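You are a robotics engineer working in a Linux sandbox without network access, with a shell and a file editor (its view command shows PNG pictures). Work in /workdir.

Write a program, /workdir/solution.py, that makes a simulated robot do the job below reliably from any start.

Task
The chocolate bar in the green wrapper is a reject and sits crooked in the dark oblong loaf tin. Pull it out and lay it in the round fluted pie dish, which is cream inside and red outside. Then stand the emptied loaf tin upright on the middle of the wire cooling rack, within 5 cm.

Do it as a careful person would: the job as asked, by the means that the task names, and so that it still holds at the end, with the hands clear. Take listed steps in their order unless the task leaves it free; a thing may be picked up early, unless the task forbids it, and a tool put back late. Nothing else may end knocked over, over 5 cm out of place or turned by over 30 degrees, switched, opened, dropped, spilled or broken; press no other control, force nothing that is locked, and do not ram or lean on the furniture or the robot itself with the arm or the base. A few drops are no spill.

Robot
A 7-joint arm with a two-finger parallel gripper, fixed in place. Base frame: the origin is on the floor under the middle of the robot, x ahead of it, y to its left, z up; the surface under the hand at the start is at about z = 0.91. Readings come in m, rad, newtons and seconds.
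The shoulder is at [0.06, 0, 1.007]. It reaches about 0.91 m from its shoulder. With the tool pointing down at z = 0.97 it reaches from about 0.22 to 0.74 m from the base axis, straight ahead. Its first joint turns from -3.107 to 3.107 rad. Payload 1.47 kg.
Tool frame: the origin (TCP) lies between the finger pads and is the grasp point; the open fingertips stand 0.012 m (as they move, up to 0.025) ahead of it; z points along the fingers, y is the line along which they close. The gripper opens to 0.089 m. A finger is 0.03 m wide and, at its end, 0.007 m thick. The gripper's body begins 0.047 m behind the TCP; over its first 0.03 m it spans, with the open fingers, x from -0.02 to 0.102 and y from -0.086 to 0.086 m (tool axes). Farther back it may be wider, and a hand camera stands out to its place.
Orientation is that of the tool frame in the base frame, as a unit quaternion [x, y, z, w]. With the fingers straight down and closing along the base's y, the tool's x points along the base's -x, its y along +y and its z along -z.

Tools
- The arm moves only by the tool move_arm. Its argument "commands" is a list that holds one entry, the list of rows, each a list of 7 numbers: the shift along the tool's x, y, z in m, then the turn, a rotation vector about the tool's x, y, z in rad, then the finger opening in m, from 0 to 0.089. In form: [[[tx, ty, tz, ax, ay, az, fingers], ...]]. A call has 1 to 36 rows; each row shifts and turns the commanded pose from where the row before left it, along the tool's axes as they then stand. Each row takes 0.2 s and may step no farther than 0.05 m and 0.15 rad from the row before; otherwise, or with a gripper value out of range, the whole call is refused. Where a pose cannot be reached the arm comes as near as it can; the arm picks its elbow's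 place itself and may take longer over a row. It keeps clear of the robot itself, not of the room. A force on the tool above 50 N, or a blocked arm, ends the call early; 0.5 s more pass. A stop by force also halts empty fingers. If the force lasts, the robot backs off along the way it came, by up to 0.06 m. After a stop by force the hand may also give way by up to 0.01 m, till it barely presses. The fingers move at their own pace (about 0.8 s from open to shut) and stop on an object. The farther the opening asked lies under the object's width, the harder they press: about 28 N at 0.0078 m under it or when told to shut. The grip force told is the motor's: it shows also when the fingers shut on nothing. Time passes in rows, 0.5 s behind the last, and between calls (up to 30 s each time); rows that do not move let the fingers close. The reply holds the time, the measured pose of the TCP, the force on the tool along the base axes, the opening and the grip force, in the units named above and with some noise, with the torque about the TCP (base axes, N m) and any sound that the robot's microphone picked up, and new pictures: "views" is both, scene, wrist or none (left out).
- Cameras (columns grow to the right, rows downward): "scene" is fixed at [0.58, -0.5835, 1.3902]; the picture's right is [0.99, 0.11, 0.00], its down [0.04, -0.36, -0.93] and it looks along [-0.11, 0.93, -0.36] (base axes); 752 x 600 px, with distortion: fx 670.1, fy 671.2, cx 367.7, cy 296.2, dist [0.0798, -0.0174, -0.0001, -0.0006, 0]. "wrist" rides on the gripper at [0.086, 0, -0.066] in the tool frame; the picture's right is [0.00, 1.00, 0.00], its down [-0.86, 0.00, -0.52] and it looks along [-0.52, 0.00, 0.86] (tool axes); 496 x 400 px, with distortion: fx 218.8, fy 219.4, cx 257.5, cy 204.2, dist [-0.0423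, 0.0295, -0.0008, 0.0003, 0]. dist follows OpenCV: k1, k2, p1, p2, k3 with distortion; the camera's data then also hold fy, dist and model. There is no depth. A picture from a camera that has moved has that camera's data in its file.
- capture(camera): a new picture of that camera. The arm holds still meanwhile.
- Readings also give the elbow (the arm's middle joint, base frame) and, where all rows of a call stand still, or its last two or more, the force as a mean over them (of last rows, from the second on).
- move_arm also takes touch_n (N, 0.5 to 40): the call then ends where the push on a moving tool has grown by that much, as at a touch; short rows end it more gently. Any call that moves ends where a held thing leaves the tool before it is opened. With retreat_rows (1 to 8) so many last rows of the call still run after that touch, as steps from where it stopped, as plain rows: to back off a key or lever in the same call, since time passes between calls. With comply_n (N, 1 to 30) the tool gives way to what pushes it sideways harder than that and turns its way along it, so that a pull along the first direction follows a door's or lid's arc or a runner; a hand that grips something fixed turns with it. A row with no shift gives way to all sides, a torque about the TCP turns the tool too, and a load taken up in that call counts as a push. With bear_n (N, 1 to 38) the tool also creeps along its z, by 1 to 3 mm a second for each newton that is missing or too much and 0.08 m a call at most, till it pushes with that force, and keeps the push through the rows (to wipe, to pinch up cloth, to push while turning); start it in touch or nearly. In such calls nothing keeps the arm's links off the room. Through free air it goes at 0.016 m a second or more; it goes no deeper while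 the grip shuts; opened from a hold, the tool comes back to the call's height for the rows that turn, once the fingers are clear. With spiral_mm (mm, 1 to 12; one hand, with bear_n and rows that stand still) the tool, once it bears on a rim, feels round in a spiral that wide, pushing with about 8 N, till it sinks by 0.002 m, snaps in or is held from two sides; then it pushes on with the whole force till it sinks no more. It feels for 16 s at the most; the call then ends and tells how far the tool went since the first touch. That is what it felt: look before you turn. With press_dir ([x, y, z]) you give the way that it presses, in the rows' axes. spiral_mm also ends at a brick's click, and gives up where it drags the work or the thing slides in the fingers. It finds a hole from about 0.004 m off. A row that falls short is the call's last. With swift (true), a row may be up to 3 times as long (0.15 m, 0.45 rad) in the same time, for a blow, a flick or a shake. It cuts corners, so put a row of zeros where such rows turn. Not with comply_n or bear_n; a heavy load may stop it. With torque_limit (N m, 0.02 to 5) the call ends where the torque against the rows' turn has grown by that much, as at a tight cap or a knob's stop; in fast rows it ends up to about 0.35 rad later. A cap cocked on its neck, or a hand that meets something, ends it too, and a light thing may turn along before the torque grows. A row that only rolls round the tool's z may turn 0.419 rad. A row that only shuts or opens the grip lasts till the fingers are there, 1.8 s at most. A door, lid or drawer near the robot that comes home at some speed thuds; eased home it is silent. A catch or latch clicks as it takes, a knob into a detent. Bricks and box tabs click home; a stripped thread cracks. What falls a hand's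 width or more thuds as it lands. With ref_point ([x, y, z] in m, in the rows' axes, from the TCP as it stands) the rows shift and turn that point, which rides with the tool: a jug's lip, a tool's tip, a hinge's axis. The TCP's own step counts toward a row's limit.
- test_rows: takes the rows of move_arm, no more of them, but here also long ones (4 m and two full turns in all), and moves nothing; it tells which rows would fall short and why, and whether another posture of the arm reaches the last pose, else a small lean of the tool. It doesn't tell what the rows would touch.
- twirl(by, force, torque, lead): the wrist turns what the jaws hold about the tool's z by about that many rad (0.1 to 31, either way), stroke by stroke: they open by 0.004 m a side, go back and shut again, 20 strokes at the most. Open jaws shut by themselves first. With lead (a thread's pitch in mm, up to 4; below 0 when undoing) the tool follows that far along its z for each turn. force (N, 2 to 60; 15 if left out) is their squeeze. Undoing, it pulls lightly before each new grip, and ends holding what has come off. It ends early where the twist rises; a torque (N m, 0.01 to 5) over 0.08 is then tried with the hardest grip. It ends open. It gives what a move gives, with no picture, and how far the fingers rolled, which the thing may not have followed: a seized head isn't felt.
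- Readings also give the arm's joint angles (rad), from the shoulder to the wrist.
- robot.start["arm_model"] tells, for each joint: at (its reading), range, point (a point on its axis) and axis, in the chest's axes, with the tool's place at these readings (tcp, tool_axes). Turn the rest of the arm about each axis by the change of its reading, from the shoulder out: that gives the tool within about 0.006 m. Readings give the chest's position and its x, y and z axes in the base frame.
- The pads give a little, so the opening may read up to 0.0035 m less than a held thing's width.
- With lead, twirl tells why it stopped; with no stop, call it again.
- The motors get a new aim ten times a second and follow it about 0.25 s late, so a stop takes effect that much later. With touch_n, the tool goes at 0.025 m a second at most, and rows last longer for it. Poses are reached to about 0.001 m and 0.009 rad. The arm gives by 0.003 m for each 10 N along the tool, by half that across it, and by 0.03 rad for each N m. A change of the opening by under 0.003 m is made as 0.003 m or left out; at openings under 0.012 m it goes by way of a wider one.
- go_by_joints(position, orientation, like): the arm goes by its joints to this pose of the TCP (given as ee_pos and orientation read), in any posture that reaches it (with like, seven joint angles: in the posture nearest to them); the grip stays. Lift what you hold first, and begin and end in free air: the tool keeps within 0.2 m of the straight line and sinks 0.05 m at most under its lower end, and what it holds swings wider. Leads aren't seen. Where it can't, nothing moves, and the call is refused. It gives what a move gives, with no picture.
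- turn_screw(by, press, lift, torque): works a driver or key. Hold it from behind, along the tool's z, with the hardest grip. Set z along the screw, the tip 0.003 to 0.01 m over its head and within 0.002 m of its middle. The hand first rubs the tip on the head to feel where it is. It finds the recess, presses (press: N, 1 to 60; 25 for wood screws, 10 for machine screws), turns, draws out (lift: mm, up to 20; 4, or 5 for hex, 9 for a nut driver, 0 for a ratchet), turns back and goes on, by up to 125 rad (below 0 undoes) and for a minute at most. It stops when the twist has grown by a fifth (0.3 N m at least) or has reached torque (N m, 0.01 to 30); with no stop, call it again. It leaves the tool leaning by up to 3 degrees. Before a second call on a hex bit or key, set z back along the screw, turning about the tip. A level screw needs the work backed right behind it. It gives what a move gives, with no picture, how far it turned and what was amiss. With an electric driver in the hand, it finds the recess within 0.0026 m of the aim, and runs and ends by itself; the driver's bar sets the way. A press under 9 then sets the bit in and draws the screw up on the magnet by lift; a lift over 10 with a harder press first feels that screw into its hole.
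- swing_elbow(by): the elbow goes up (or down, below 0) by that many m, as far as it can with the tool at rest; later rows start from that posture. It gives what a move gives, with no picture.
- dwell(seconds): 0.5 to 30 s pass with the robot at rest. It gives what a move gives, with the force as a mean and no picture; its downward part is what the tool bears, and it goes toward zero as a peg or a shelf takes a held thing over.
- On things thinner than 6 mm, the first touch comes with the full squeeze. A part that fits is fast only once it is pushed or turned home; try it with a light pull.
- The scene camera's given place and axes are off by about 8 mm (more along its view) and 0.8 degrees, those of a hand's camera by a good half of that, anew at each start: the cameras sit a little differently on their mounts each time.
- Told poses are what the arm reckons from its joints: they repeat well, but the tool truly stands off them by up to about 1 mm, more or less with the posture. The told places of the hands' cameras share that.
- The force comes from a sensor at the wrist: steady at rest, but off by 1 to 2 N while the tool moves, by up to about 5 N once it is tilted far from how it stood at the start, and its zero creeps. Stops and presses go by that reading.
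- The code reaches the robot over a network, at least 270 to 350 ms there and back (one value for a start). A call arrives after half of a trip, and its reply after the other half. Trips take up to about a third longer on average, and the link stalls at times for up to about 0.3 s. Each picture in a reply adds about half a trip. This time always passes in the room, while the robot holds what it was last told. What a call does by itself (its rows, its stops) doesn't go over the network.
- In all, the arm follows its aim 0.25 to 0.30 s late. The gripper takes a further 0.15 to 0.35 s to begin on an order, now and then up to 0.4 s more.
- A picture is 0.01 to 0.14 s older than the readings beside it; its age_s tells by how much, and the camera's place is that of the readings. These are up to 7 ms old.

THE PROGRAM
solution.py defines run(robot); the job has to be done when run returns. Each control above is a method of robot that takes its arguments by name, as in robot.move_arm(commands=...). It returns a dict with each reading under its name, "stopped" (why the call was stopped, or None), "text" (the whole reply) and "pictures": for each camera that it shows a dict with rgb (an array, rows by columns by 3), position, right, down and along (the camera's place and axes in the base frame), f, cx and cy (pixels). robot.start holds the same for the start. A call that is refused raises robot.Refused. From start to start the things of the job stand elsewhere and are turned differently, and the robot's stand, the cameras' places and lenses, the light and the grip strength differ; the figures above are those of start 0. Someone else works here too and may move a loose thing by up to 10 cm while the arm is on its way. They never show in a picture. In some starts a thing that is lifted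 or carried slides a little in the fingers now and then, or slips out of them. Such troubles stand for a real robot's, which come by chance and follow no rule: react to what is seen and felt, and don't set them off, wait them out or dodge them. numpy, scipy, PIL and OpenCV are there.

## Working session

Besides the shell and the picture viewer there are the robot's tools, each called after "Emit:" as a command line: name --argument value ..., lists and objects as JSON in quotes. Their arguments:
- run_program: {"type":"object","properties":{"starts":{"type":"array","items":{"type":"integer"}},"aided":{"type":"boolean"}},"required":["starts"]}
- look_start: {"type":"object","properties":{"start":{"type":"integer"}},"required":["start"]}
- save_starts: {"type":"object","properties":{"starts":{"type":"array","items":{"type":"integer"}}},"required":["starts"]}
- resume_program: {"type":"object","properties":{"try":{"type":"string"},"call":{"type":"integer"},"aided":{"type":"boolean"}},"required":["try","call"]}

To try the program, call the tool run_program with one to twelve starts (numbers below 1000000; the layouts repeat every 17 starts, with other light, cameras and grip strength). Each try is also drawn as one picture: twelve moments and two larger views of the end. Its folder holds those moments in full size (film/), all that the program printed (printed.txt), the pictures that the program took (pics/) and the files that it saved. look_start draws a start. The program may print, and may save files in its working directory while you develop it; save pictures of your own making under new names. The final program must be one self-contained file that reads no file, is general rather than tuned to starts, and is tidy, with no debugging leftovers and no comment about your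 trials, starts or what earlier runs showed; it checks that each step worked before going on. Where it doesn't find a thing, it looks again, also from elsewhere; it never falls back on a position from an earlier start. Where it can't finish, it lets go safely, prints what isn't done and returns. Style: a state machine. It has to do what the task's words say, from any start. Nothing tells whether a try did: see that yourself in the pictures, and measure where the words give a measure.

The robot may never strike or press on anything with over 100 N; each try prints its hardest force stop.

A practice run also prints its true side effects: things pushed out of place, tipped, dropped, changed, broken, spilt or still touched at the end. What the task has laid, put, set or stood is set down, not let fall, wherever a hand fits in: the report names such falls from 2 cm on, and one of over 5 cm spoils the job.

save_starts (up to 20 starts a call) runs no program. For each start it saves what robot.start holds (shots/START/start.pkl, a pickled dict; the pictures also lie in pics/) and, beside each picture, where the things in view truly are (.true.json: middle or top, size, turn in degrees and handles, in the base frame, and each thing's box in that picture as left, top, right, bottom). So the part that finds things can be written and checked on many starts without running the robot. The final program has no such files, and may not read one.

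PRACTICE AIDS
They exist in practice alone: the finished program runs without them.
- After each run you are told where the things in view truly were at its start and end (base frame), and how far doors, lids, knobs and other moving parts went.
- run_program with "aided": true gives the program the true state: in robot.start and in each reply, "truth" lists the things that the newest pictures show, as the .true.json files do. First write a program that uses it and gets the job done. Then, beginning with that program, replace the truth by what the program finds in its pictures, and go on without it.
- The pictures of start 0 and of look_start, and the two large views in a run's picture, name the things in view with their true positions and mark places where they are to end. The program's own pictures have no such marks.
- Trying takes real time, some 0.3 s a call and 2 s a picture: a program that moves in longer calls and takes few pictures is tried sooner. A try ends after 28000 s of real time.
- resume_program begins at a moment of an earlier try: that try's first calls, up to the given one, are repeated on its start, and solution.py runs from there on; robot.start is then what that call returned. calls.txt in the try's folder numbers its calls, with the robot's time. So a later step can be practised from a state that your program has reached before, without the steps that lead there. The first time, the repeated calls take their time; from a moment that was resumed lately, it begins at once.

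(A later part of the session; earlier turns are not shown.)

View /workdir/dev/m_scene0.png

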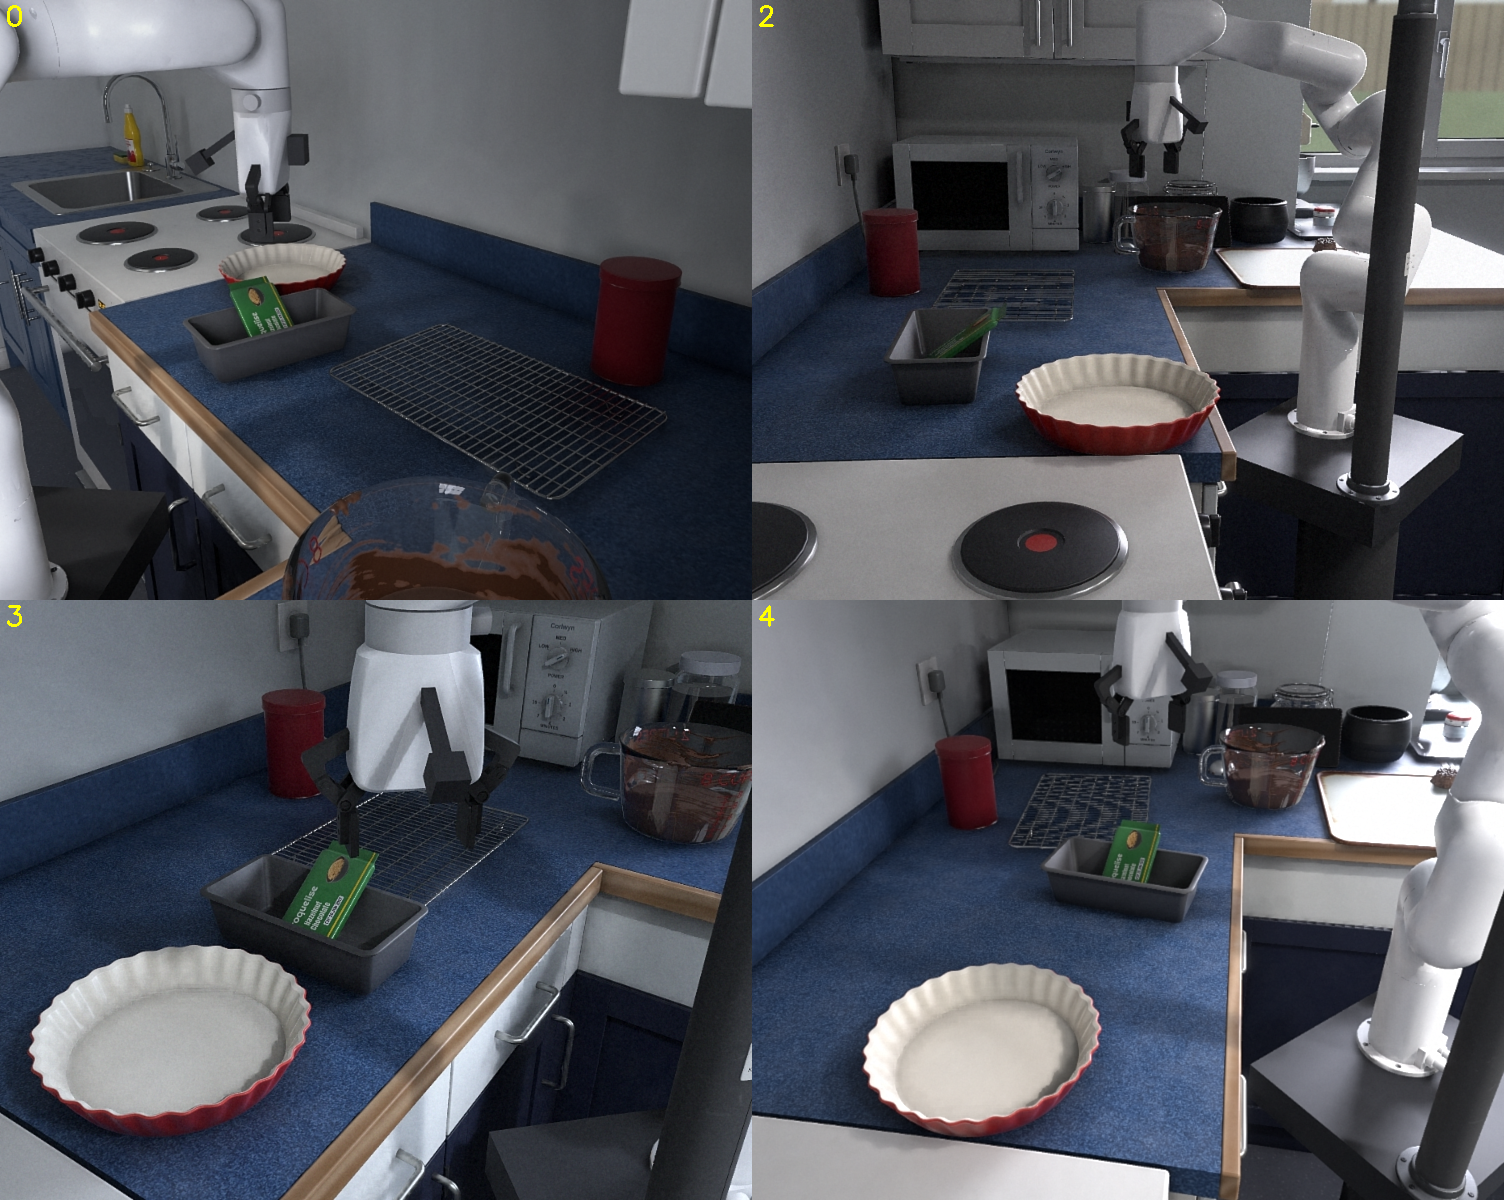

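View /workdir/dev/m_scene1.png

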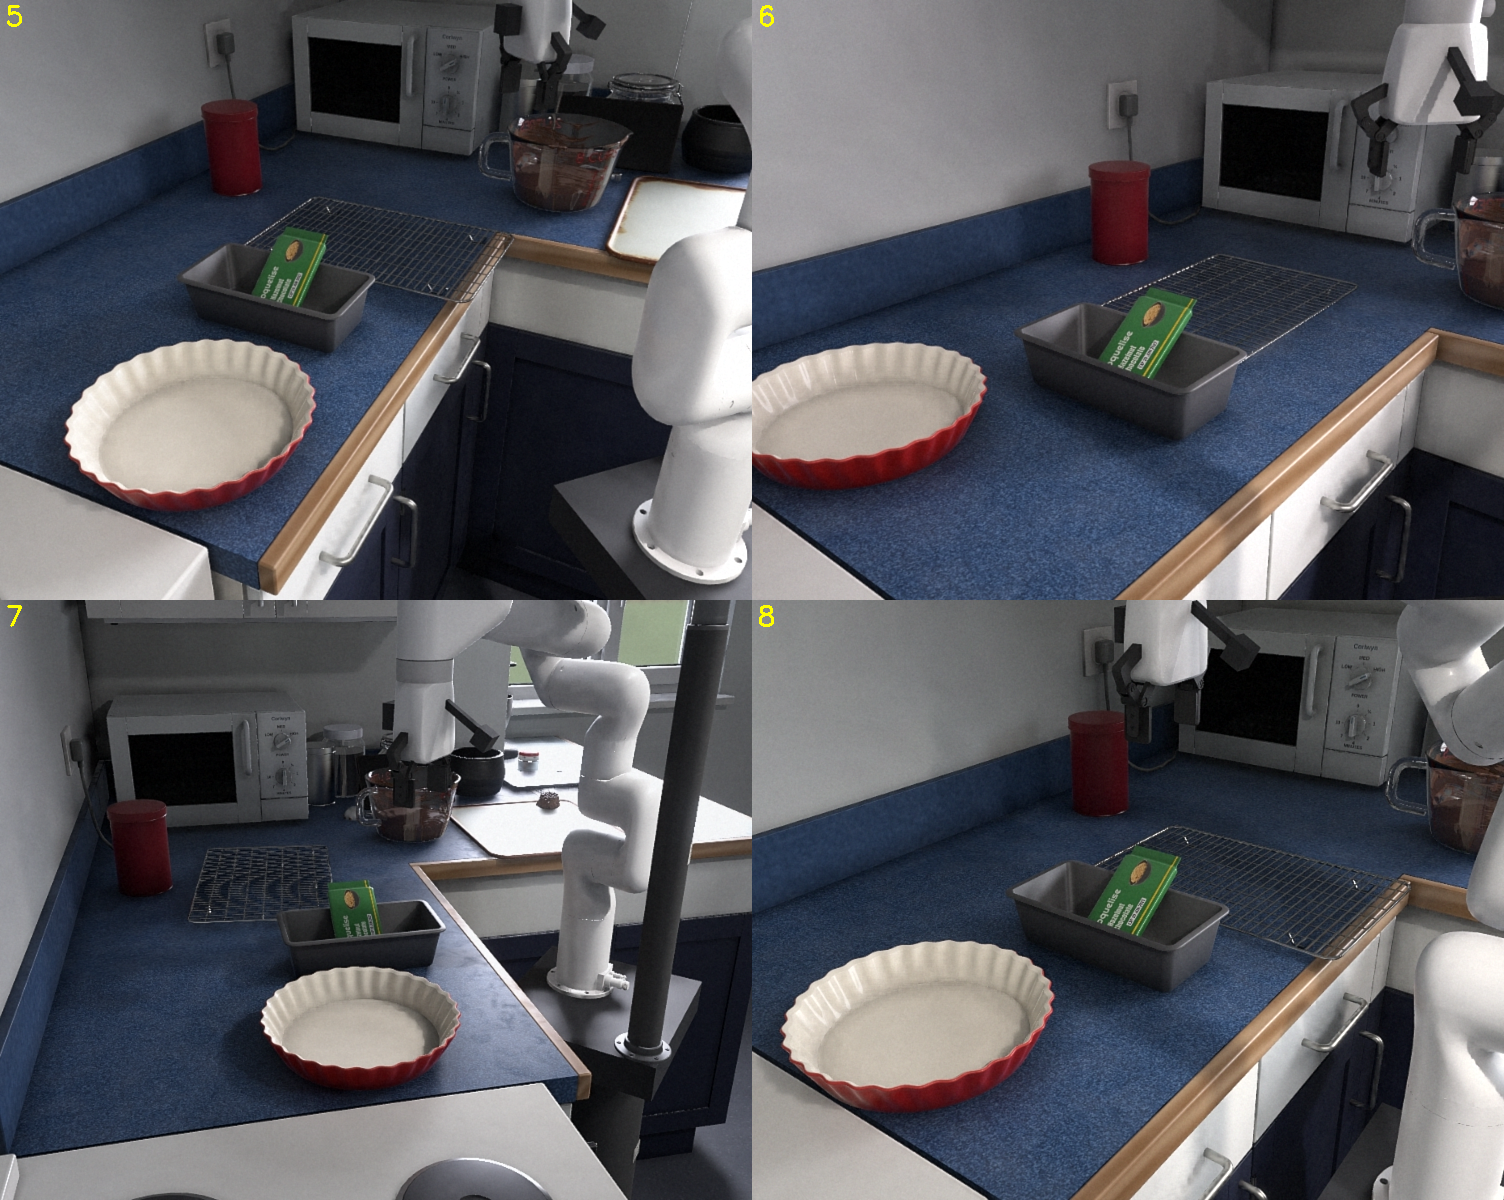

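View /workdir/dev/m_scene2.png

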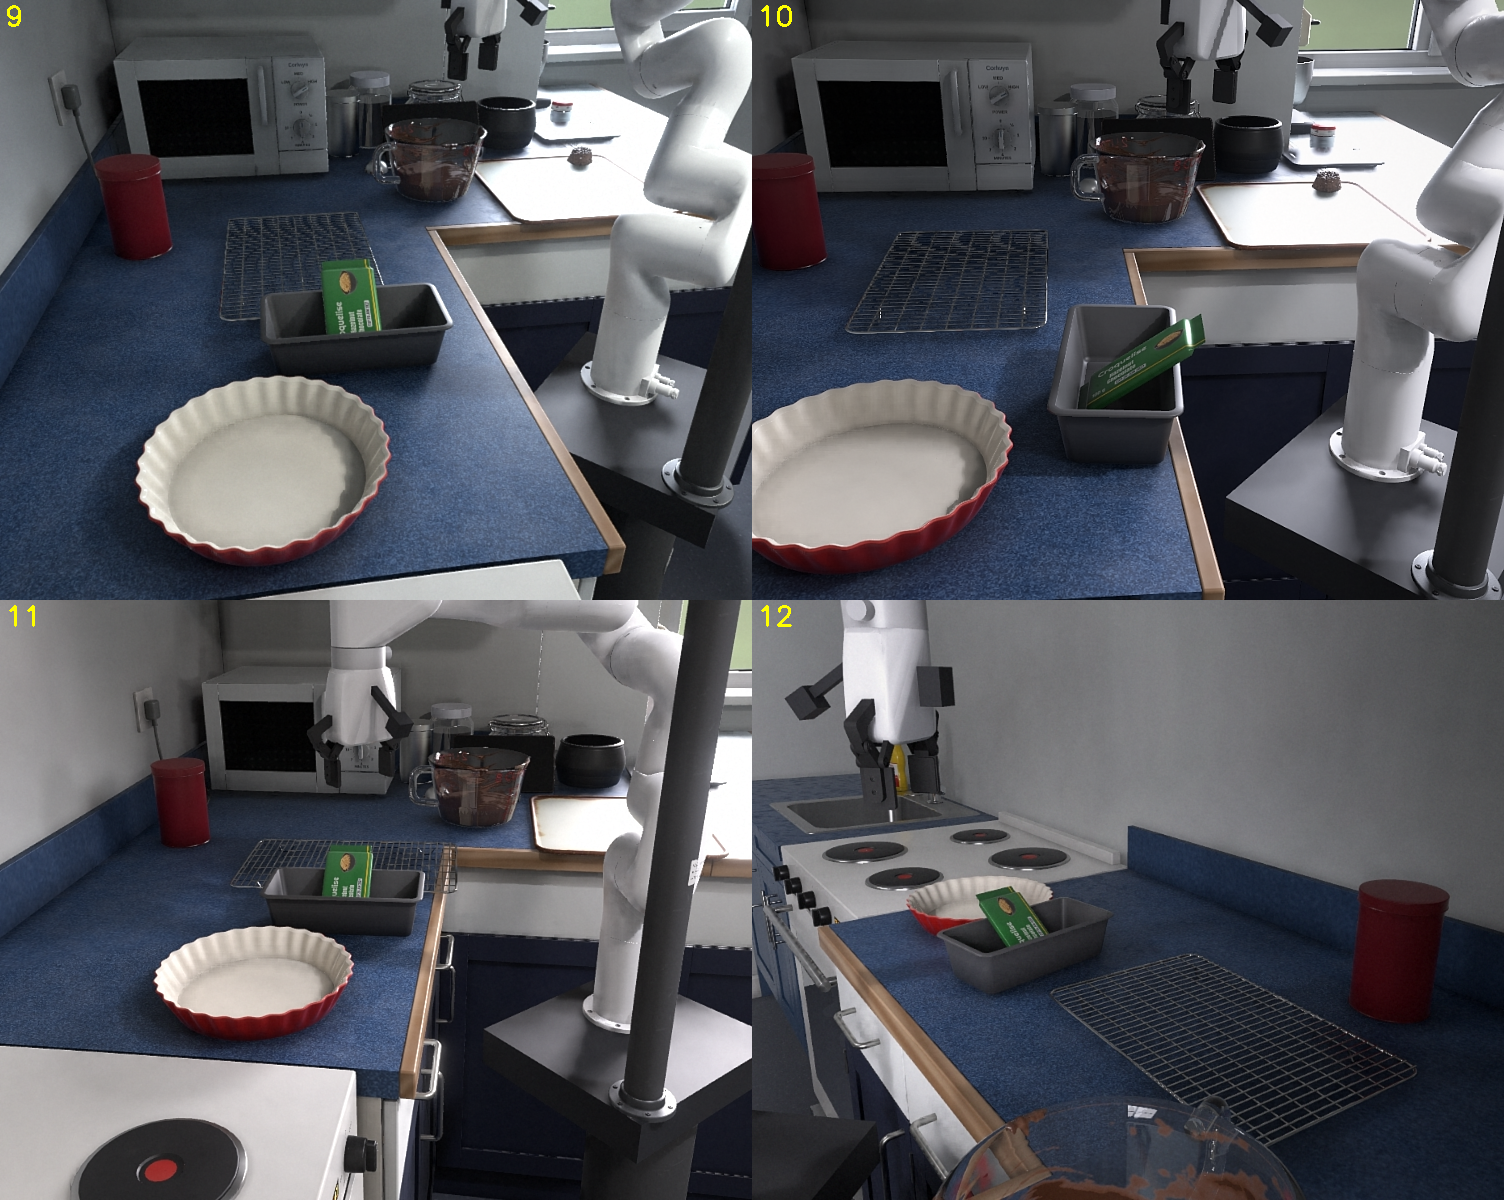

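View /workdir/dev/m_scene3.png

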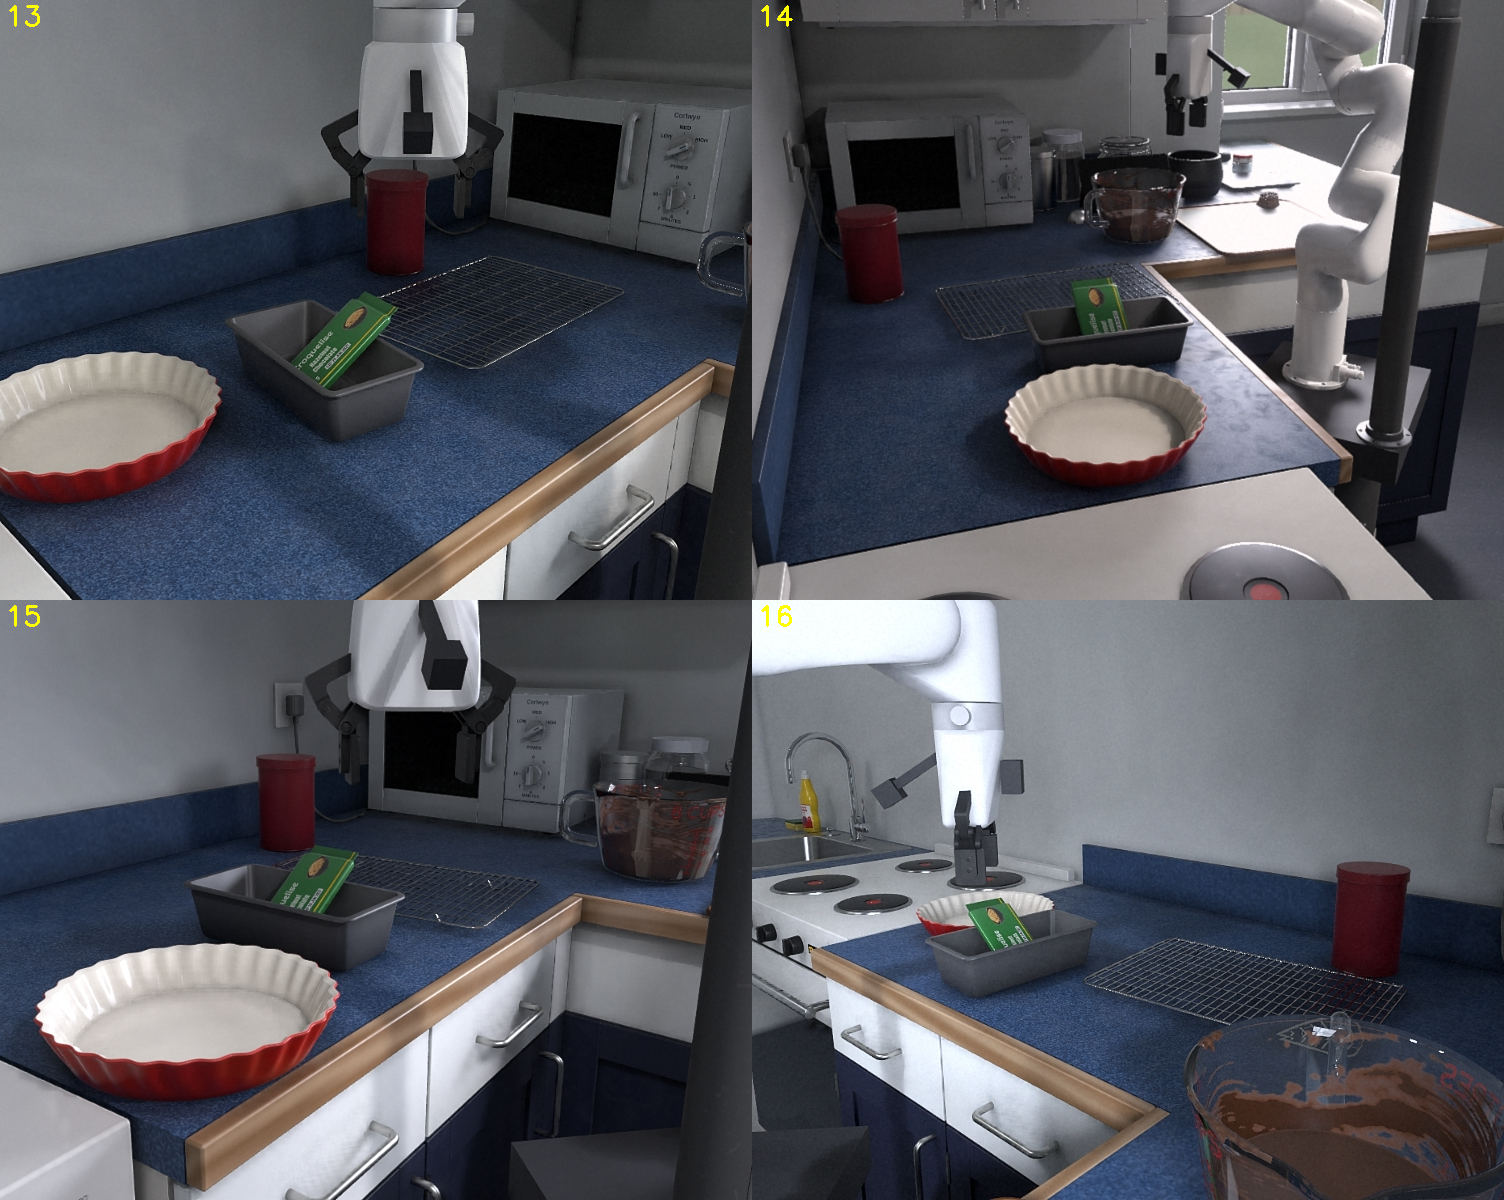

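View /workdir/dev/m_wrist.png

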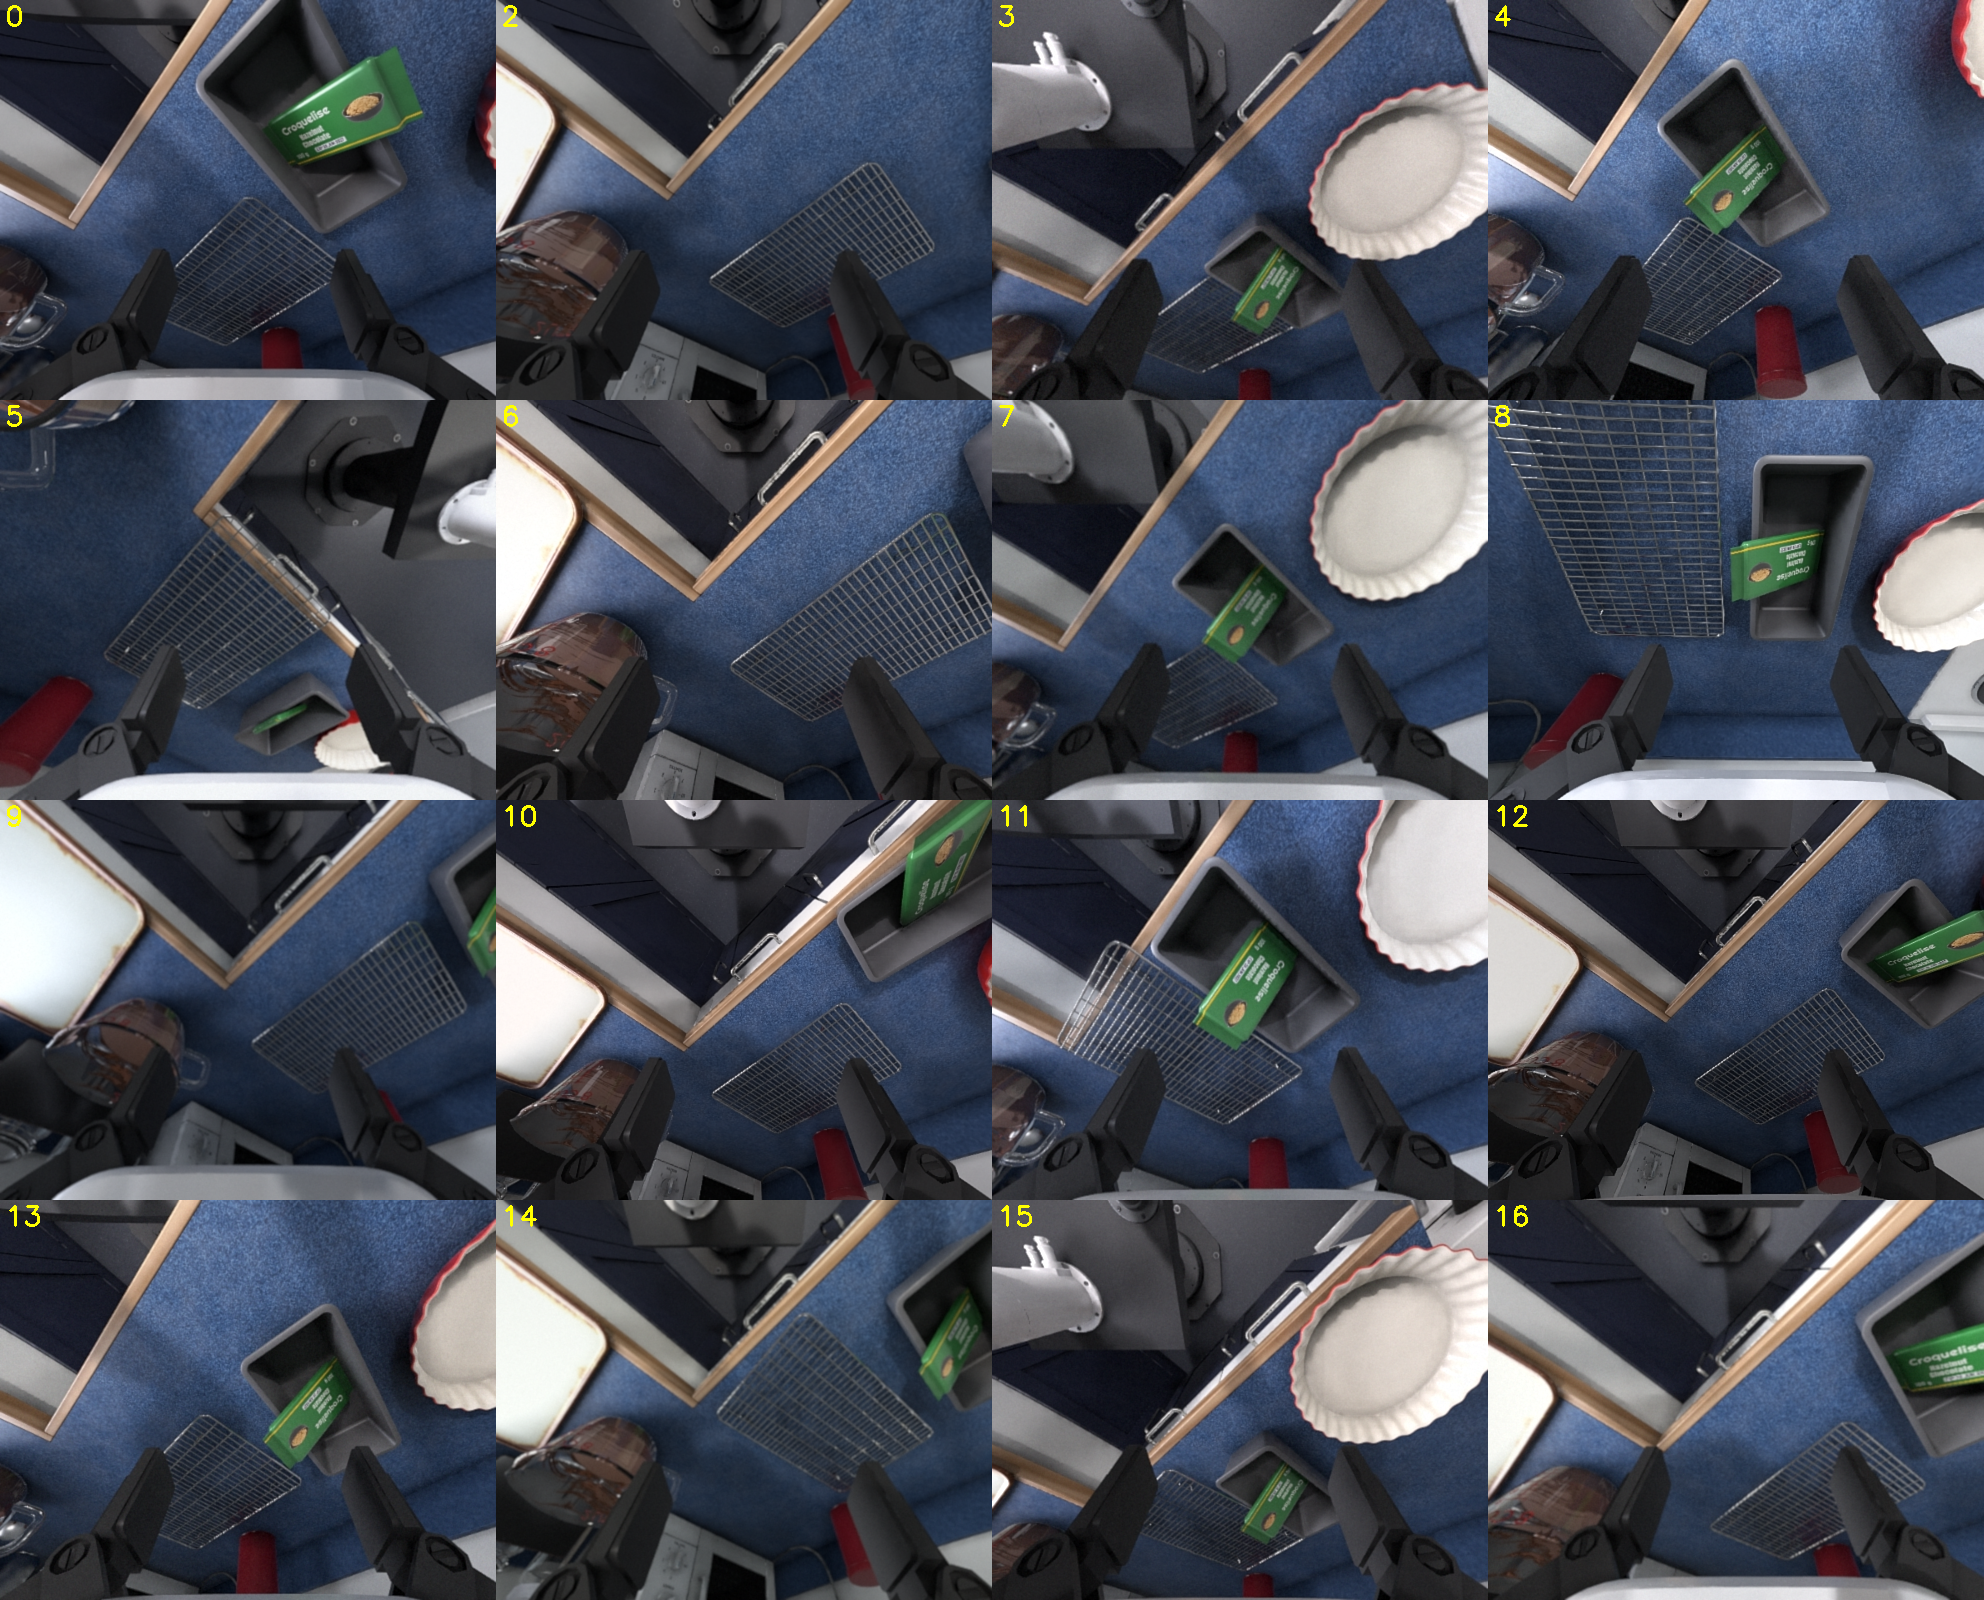

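```bash
cd /workdir; cat > dev/lst.py <<'E'
import pickle,json,numpy as np,sys,os,glob
for s in sorted(int(x) for x in os.listdir('shots')):
    if not os.path.exists(f'shots/{s}/start.pkl'): continue
    d=pickle.load(open(f'shots/{s}/start.pkl','rb'))
    T={}
    for c in ['wrist','scene']:
        for t in json.load(open(f'shots/{s}/pics/000_{c}.true.json'))['things']: T[t['name']]=t
    print(s,'ee',d['ee_pos'],d['orientation'],'cam',d['pictures']['scene']['position'],'chest',d['chest position'],'j',d['joint angles'])
    for n,t in T.items():
        if n=='rack': continue
        print('    ',n,t.get('centre',t.get('top')),t.get('size'),t.get('yaw'),t.get('tilt'),t.get('foot_top_z'))
E
python3 dev/lst.py
```

```text
0 ee [0.3348, 0.2924, 1.1479] [-0.001, 1.0, 0.0, 0.0] cam [ 0.58   -0.5835  1.3902] chest [-0.0001, -0.0, 1.007] j [0.794, -0.223, 0.017, 1.758, 0.003, 1.609, -2.33]
     chocolate bar [0.293, 0.373, 0.964] [0.165, 0.076, 0.013] 130.0 36 [0.911, 1.017]
     pie dish [0.246, 0.68, 0.917] [0.158, 0.158] 138.0 None None
     loaf tin [0.307, 0.357, 0.945] [0.25, 0.13, 0.07] -140.0 0 [0.91, 0.98]
     cooling rack [0.636, 0.243, 0.919] [0.4, 0.26, 0.018] -42.0 0 [0.91, 0.928]
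     corner drawer [0.453, 0.262, 0.77] None None None None
2 ee [0.3786, 0.1012, 1.1777] [0.0, 1.0, 0.0, 0.0] cam [-0.551   1.238   1.3297] chest [0.0003, -0.0001, 1.0071] j [1.477, -0.649, -0.695, 1.806, -0.414, 1.84, -2.368]
     chocolate bar [0.352, 0.568, 0.964] [0.165, 0.076, 0.013] -132.0 36 [0.911, 1.017]
     pie dish [0.081, 0.528, 0.917] [0.158, 0.158] 46.0 None None
     loaf tin [0.367, 0.584, 0.945] [0.25, 0.13, 0.07] -42.0 0 [0.91, 0.98]
     cooling rack [0.635, 0.236, 0.919] [0.4, 0.26, 0.018] 134.0 0 [0.91, 0.928]
     batter bowl [0.592, -0.2, 0.978] [0.218, 0.27, 0.137] -21.0 0 [0.91, 1.047]
     corner drawer [0.453, 0.262, 0.77] None None None None
3 ee [0.1035, 0.3418, 1.1589] [0.001, 1.0, 0.0, 0.0] cam [-0.4666  0.4956  1.4329] chest [0.0, -0.0, 1.007] j [1.438, -0.4, 0.003, 1.88, 0.002, 1.662, -1.696]
     chocolate bar [0.34, 0.381, 0.964] [0.165, 0.076, 0.013] -45.0 36 [0.911, 1.017]
     pie dish [0.16, 0.55, 0.932] [0.252, 0.254, 0.045] -134.0 0 [0.91, 0.955]
     loaf tin [0.325, 0.396, 0.945] [0.25, 0.13, 0.07] 45.0 0 [0.91, 0.98]
     cooker-side drawer [0.195, 0.52, 0.771] None None None None
4 ee [0.3965, 0.2389, 1.2004] [-0.001, 1.0, 0.001, 0.0] cam [-0.3195  0.7958  1.4599] chest [-0.0001, -0.0001, 1.007] j [0.646, -0.124, -0.026, 1.499, -0.002, 1.766, -2.522]
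     chocolate bar [0.45, 0.234, 0.964] [0.165, 0.076, 0.013] -54.0 36 [0.911, 1.017]
     pie dish [0.23, 0.593, 0.917] [0.158, 0.158] 146.0 None None
     loaf tin [0.438, 0.251, 0.945] [0.25, 0.13, 0.07] 36.0 0 [0.91, 0.98]
     corner drawer [0.488, 0.227, 0.77] None None None None
5 ee [0.0665, -0.4584, 1.18] [0.0, 1.0, -0.001, 0.001] cam [0.6379 0.4281 1.4403] chest [0.0, -0.0001, 1.0069] j [-1.555, 0.007, -0.002, 1.415, 0.002, 1.717, 1.585]
     chocolate bar [0.452, -0.411, 0.964] [0.165, 0.076, 0.013] -135.0 36 [0.911, 1.017]
     pie dish [0.608, -0.185, 0.917] [0.158, 0.158] -122.0 None None
     loaf tin [0.467, -0.396, 0.945] [0.25, 0.13, 0.07] -45.0 0 [0.91, 0.98]
     cooling rack [0.253, -0.557, 0.919] [0.4, 0.26, 0.018] 134.0 0 [0.91, 0.928]
     batter bowl [-0.13, -0.663, 0.978] [0.218, 0.27, 0.137] -111.0 0 [0.91, 1.047]
6 ee [0.3885, 0.0516, 1.1589] [-0.001, 1.0, 0.002, 0.0] cam [-0.4771  0.4819  1.3393] chest [0.0001, 0.0001, 1.0068] j [1.609, -0.866, -0.757, 1.857, -0.59, 1.923, -2.311]
     chocolate bar [0.34, 0.381, 0.964] [0.165, 0.076, 0.013] -45.0 36 [0.911, 1.017]
     pie dish [0.277, 0.679, 0.917] [0.158, 0.158] 58.0 None None
     loaf tin [0.325, 0.396, 0.945] [0.25, 0.13, 0.07] 45.0 0 [0.91, 0.98]
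     cooling rack [0.573, 0.234, 0.919] [0.4, 0.26, 0.018] -45.0 0 [0.91, 0.928]
     batter bowl [0.592, -0.2, 0.978] [0.218, 0.27, 0.137] -21.0 0 [0.91, 1.047]
     corner drawer [0.453, 0.262, 0.77] None None None None
7 ee [0.1915, 0.4206, 1.199] [-0.002, 1.0, 0.0, -0.001] cam [-0.3271  1.3852  1.4849] chest [-0.0002, -0.0001, 1.007] j [1.194, -0.026, 0.072, 1.396, 0.003, 1.772, -1.88]
     chocolate bar [0.305, 0.416, 0.964] [0.165, 0.076, 0.013] -45.0 36 [0.911, 1.017]
     pie dish [0.16, 0.631, 0.932] [0.252, 0.254, 0.045] -47.0 0 [0.91, 0.955]
     loaf tin [0.29, 0.431, 0.945] [0.25, 0.13, 0.07] 45.0 0 [0.91, 0.98]
     cooker-side drawer [0.159, 0.555, 0.771] None None None None
8 ee [0.4474, -0.0682, 1.1794] [-0.002, 1.0, -0.002, 0.001] cam [-0.049   0.6789  1.3972] chest [-0.0001, 0.0001, 1.0071] j [1.59, -0.834, -0.93, 1.593, -0.723, 2.014, -2.648]
     chocolate bar [0.465, -0.022, 0.964] [0.165, 0.076, 0.013] -90.0 36 [0.911, 1.017]
     pie dish [0.51, 0.258, 0.932] [0.252, 0.254, 0.045] 0.0 0 [0.91, 0.955]
     loaf tin [0.467, 0.0, 0.945] [0.25, 0.13, 0.07] 0.0 0 [0.91, 0.98]
     cooling rack [0.429, -0.239, 0.919] [0.4, 0.26, 0.018] -1.0 0 [0.91, 0.928]
     corner drawer [0.455, -0.185, 0.77] None None None None
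9 ee [0.3731, 0.019, 1.2335] [0.0, 1.0, 0.0, 0.0] cam [-0.142   0.9948  1.4303] chest [0.0002, -0.0, 1.0071] j [1.581, -0.764, -0.702, 1.585, -0.55, 2.115, -2.416]
     chocolate bar [0.34, 0.381, 0.964] [0.165, 0.076, 0.013] -45.0 36 [0.911, 1.017]
     pie dish [0.248, 0.644, 0.917] [0.158, 0.158] 50.0 None None
     loaf tin [0.325, 0.396, 0.945] [0.25, 0.13, 0.07] 45.0 0 [0.91, 0.98]
     batter bowl [0.592, -0.2, 0.978] [0.218, 0.27, 0.137] -21.0 0 [0.91, 1.047]
     cooling rack [0.573, 0.234, 0.919] [0.4, 0.26, 0.018] -45.0 0 [0.91, 0.928]
10 ee [0.2997, 0.1123, 1.2108] [-0.001, 1.0, 0.0, 0.0] cam [-0.252   0.9146  1.3632] chest [-0.0002, 0.0001, 1.007] j [1.14, -0.649, -0.363, 1.831, -0.23, 1.92, -2.375]
     chocolate bar [0.21, 0.338, 0.964] [0.165, 0.076, 0.013] -141.0 36 [0.911, 1.017]
     pie dish [0.305, 0.61, 0.917] [0.158, 0.158] 134.0 None None
     loaf tin [0.227, 0.352, 0.945] [0.25, 0.13, 0.07] -51.0 0 [0.91, 0.98]
11 ee [0.3108, 0.3474, 1.1583] [0.0, 1.0, 0.0, 0.0] cam [-0.6296  1.0233  1.447 ] chest [0.0, -0.0001, 1.007] j [0.935, -0.124, 0.009, 1.625, 0.002, 1.639, -2.197]
     chocolate bar [0.352, 0.35, 0.964] [0.165, 0.076, 0.013] -42.0 36 [0.911, 1.017]
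     pie dish [0.212, 0.594, 0.932] [0.252, 0.254, 0.045] -45.0 0 [0.91, 0.955]
     loaf tin [0.336, 0.364, 0.945] [0.25, 0.13, 0.07] 48.0 0 [0.91, 0.98]
     cooling rack [0.525, 0.222, 0.919] [0.4, 0.26, 0.018] 48.0 0 [0.91, 0.928]
     corner drawer [0.488, 0.297, 0.77] None None None None
     cooker-side drawer [0.23, 0.555, 0.771] None None None None
12 ee [0.2981, 0.1168, 1.2253] [0.0, 1.0, 0.0, 0.0] cam [ 0.6337 -0.5598  1.3466] chest [0.0, 0.0, 1.0069] j [1.136, -0.614, -0.353, 1.768, -0.216, 1.95, -2.379]
     chocolate bar [0.317, 0.412, 0.964] [0.165, 0.076, 0.013] 145.0 36 [0.911, 1.017]
     pie dish [0.188, 0.586, 0.917] [0.158, 0.158] -130.0 None None
     loaf tin [0.334, 0.4, 0.945] [0.25, 0.13, 0.07] -125.0 0 [0.91, 0.98]
13 ee [0.3304, 0.3239, 1.1625] [0.0, 1.0, 0.0, 0.0] cam [-0.4384  0.3724  1.3608] chest [0.0001, 0.0001, 1.0069] j [0.855, -0.14, 0.017, 1.63, 0.002, 1.653, -2.269]
     chocolate bar [0.421, 0.404, 0.964] [0.165, 0.076, 0.013] -55.0 36 [0.911, 1.017]
     pie dish [0.299, 0.646, 0.932] [0.252, 0.254, 0.045] 136.0 0 [0.91, 0.955]
     loaf tin [0.409, 0.421, 0.945] [0.25, 0.13, 0.07] 35.0 0 [0.91, 0.98]
     corner drawer [0.488, 0.226, 0.77] None None None None
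     cooker-side drawer [0.23, 0.485, 0.771] None None None None
     cooling rack [0.677, 0.19, 0.919] [0.4, 0.26, 0.018] -43.0 0 [0.91, 0.928]
14 ee [0.297, 0.1207, 1.2315] [0.0, 1.0, 0.0, 0.0] cam [-0.2589  1.4388  1.4595] chest [-0.0001, -0.0, 1.0069] j [1.107, -0.592, -0.332, 1.74, -0.197, 1.96, -2.389]
     chocolate bar [0.305, 0.416, 0.964] [0.165, 0.076, 0.013] -45.0 36 [0.911, 1.017]
     pie dish [0.174, 0.646, 0.917] [0.158, 0.158] -132.0 None None
     loaf tin [0.29, 0.431, 0.945] [0.25, 0.13, 0.07] 45.0 0 [0.91, 0.98]
     cooling rack [0.486, 0.271, 0.919] [0.4, 0.26, 0.018] 51.0 0 [0.91, 0.928]
15 ee [0.0967, 0.3577, 1.1566] [-0.001, 1.0, 0.0, 0.0] cam [-0.5651  0.5158  1.2511] chest [-0.0001, -0.0, 1.007] j [1.449, -0.354, 0.014, 1.848, 0.005, 1.646, -1.679]
     chocolate bar [0.376, 0.416, 0.964] [0.165, 0.076, 0.013] -45.0 36 [0.911, 1.017]
     pie dish [0.121, 0.542, 0.932] [0.252, 0.254, 0.045] 122.0 0 [0.91, 0.955]
     loaf tin [0.36, 0.431, 0.945] [0.25, 0.13, 0.07] 45.0 0 [0.91, 0.98]
     cooker oven dial [-0.066, 0.63, 0.857] None None None None
16 ee [0.3516, 0.1199, 1.1346] [0.0, 1.0, 0.0, 0.0] cam [ 0.4852 -0.6303  1.2877] chest [-0.0, 0.0, 1.007] j [1.108, -0.611, -0.466, 2.03, -0.262, 1.667, -2.45]
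     chocolate bar [0.348, 0.376, 0.964] [0.165, 0.076, 0.013] 131.0 36 [0.911, 1.017]
     loaf tin [0.362, 0.359, 0.945] [0.25, 0.13, 0.07] -139.0 0 [0.91, 0.98]
     cooling rack [0.696, 0.253, 0.919] [0.4, 0.26, 0.018] -39.0 0 [0.91, 0.928]
     corner drawer [0.523, 0.262, 0.77] None None None None
```

```bash
cd /workdir; cat > dev/cams.py <<'E'
import pickle,json,numpy as np,sys,os,glob
from scipy.spatial.transform import Rotation as Ro
np.set_printoptions(precision=3,suppress=True,linewidth=200)
for s in sorted(int(x) for x in os.listdir('shots')):
    if not os.path.exists(f'shots/{s}/start.pkl'): continue
    d=pickle.load(open(f'shots/{s}/start.pkl','rb'))
    R=Ro.from_quat(d['orientation']).as_matrix();p=np.array(d['ee_pos'])
    w=d['pictures']['wrist'];c=d['pictures']['scene']
    print(s,R.T@(w['position']-p),R.T@w['along'],R.T@w['right'],w['f'],w['cx'],w['cy'],w['dist'][:2],'| scene',c['f'],c['dist'][:2],d['grip_width'])
E
python3 dev/cams.py; python3 - <<'E'
import cv2
a=cv2.imread('/workdir/shots/8/pics/000_wrist.png');b=cv2.imread('/workdir/shots/0/pics/000_wrist.png');c=cv2.imread('/workdir/shots/10/pics/000_scene.png');d=cv2.imread('/workdir/shots/6/pics/000_scene.png')
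import numpy as np
f=lambda im,x,y,w,h:cv2.resize(im[y:y+h,x:x+w],(750,750*h//w),interpolation=cv2.INTER_CUBIC)
cv2.imwrite('/workdir/dev/z.png',np.vstack([np.hstack([f(a,210,40,210,210),f(b,190,0,245,245)]),np.hstack([f(c,270,280,210,168),f(d,250,260,250,200)])]))
E
```

```text
0 [ 0.086 -0.    -0.067] [-0.517 -0.001  0.856] [-0.001  1.     0.001] 218.8 257.5 204.2 [-0.042  0.029] | scene 670.1 [ 0.08  -0.017] 0.0888
2 [ 0.086  0.    -0.067] [-0.517  0.001  0.856] [ 0.001  1.    -0.   ] 218.8 257.5 204.2 [-0.042  0.029] | scene 800.4 [ 0.08  -0.017] 0.0888
3 [ 0.086  0.001 -0.067] [-0.516  0.001  0.857] [-0.     1.    -0.002] 218.8 257.5 204.2 [-0.042  0.029] | scene 787.5 [ 0.08  -0.017] 0.0888
4 [ 0.087  0.001 -0.067] [-0.517 -0.     0.856] [0. 1. 0.] 218.8 257.5 204.2 [-0.042  0.029] | scene 649.0 [ 0.08  -0.017] 0.0887
5 [ 0.086 -0.    -0.067] [-0.517  0.     0.856] [-0.  1. -0.] 218.8 257.5 204.2 [-0.042  0.029] | scene 705.9 [ 0.08  -0.017] 0.0888
6 [ 0.087  0.    -0.067] [-0.518 -0.002  0.856] [-0.001  1.     0.002] 218.8 257.5 204.2 [-0.042  0.029] | scene 783.4 [ 0.08  -0.017] 0.0888
7 [ 0.087  0.    -0.067] [-0.517  0.002  0.856] [-0.     1.    -0.002] 218.8 257.5 204.2 [-0.042  0.029] | scene 800.4 [ 0.08  -0.017] 0.0889
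8 [ 0.087 -0.    -0.067] [-0.519 -0.001  0.855] [-0.001  1.    -0.   ] 218.8 257.5 204.2 [-0.042  0.029] | scene 800.4 [ 0.08  -0.017] 0.0888
9 [ 0.086 -0.    -0.067] [-0.518  0.001  0.855] [ 0.001  1.    -0.001] 218.8 257.5 204.2 [-0.042  0.029] | scene 658.8 [ 0.08  -0.017] 0.0887
10 [ 0.087 -0.    -0.067] [-0.518  0.001  0.855] [-0.001  1.    -0.002] 218.8 257.5 204.2 [-0.042  0.029] | scene 775.0 [ 0.08  -0.017] 0.0889
11 [ 0.086 -0.    -0.067] [-0.517  0.001  0.856] [-0.     1.    -0.001] 218.8 257.5 204.2 [-0.042  0.029] | scene 800.4 [ 0.08  -0.017] 0.0888
12 [ 0.086  0.001 -0.067] [-0.516  0.001  0.856] [0.001 1.    0.   ] 218.8 257.5 204.2 [-0.042  0.029] | scene 696.1 [ 0.08  -0.017] 0.0888
13 [ 0.086 -0.001 -0.067] [-0.517 -0.001  0.856] [0.    1.    0.001] 218.8 257.5 204.2 [-0.042  0.029] | scene 787.4 [ 0.08  -0.017] 0.0888
14 [ 0.086 -0.    -0.067] [-0.517  0.002  0.856] [ 0.002  1.    -0.001] 218.8 257.5 204.2 [-0.042  0.029] | scene 800.4 [ 0.08  -0.017] 0.0888
15 [ 0.086 -0.    -0.067] [-0.517 -0.001  0.856] [-0.001  1.     0.   ] 218.8 257.5 204.2 [-0.042  0.029] | scene 800.4 [ 0.08  -0.017] 0.0889
16 [ 0.087  0.    -0.067] [-0.516  0.001  0.857] [-0.     1.    -0.001] 218.8 257.5 204.2 [-0.042  0.029] | scene 656.6 [ 0.08  -0.017] 0.0887
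```

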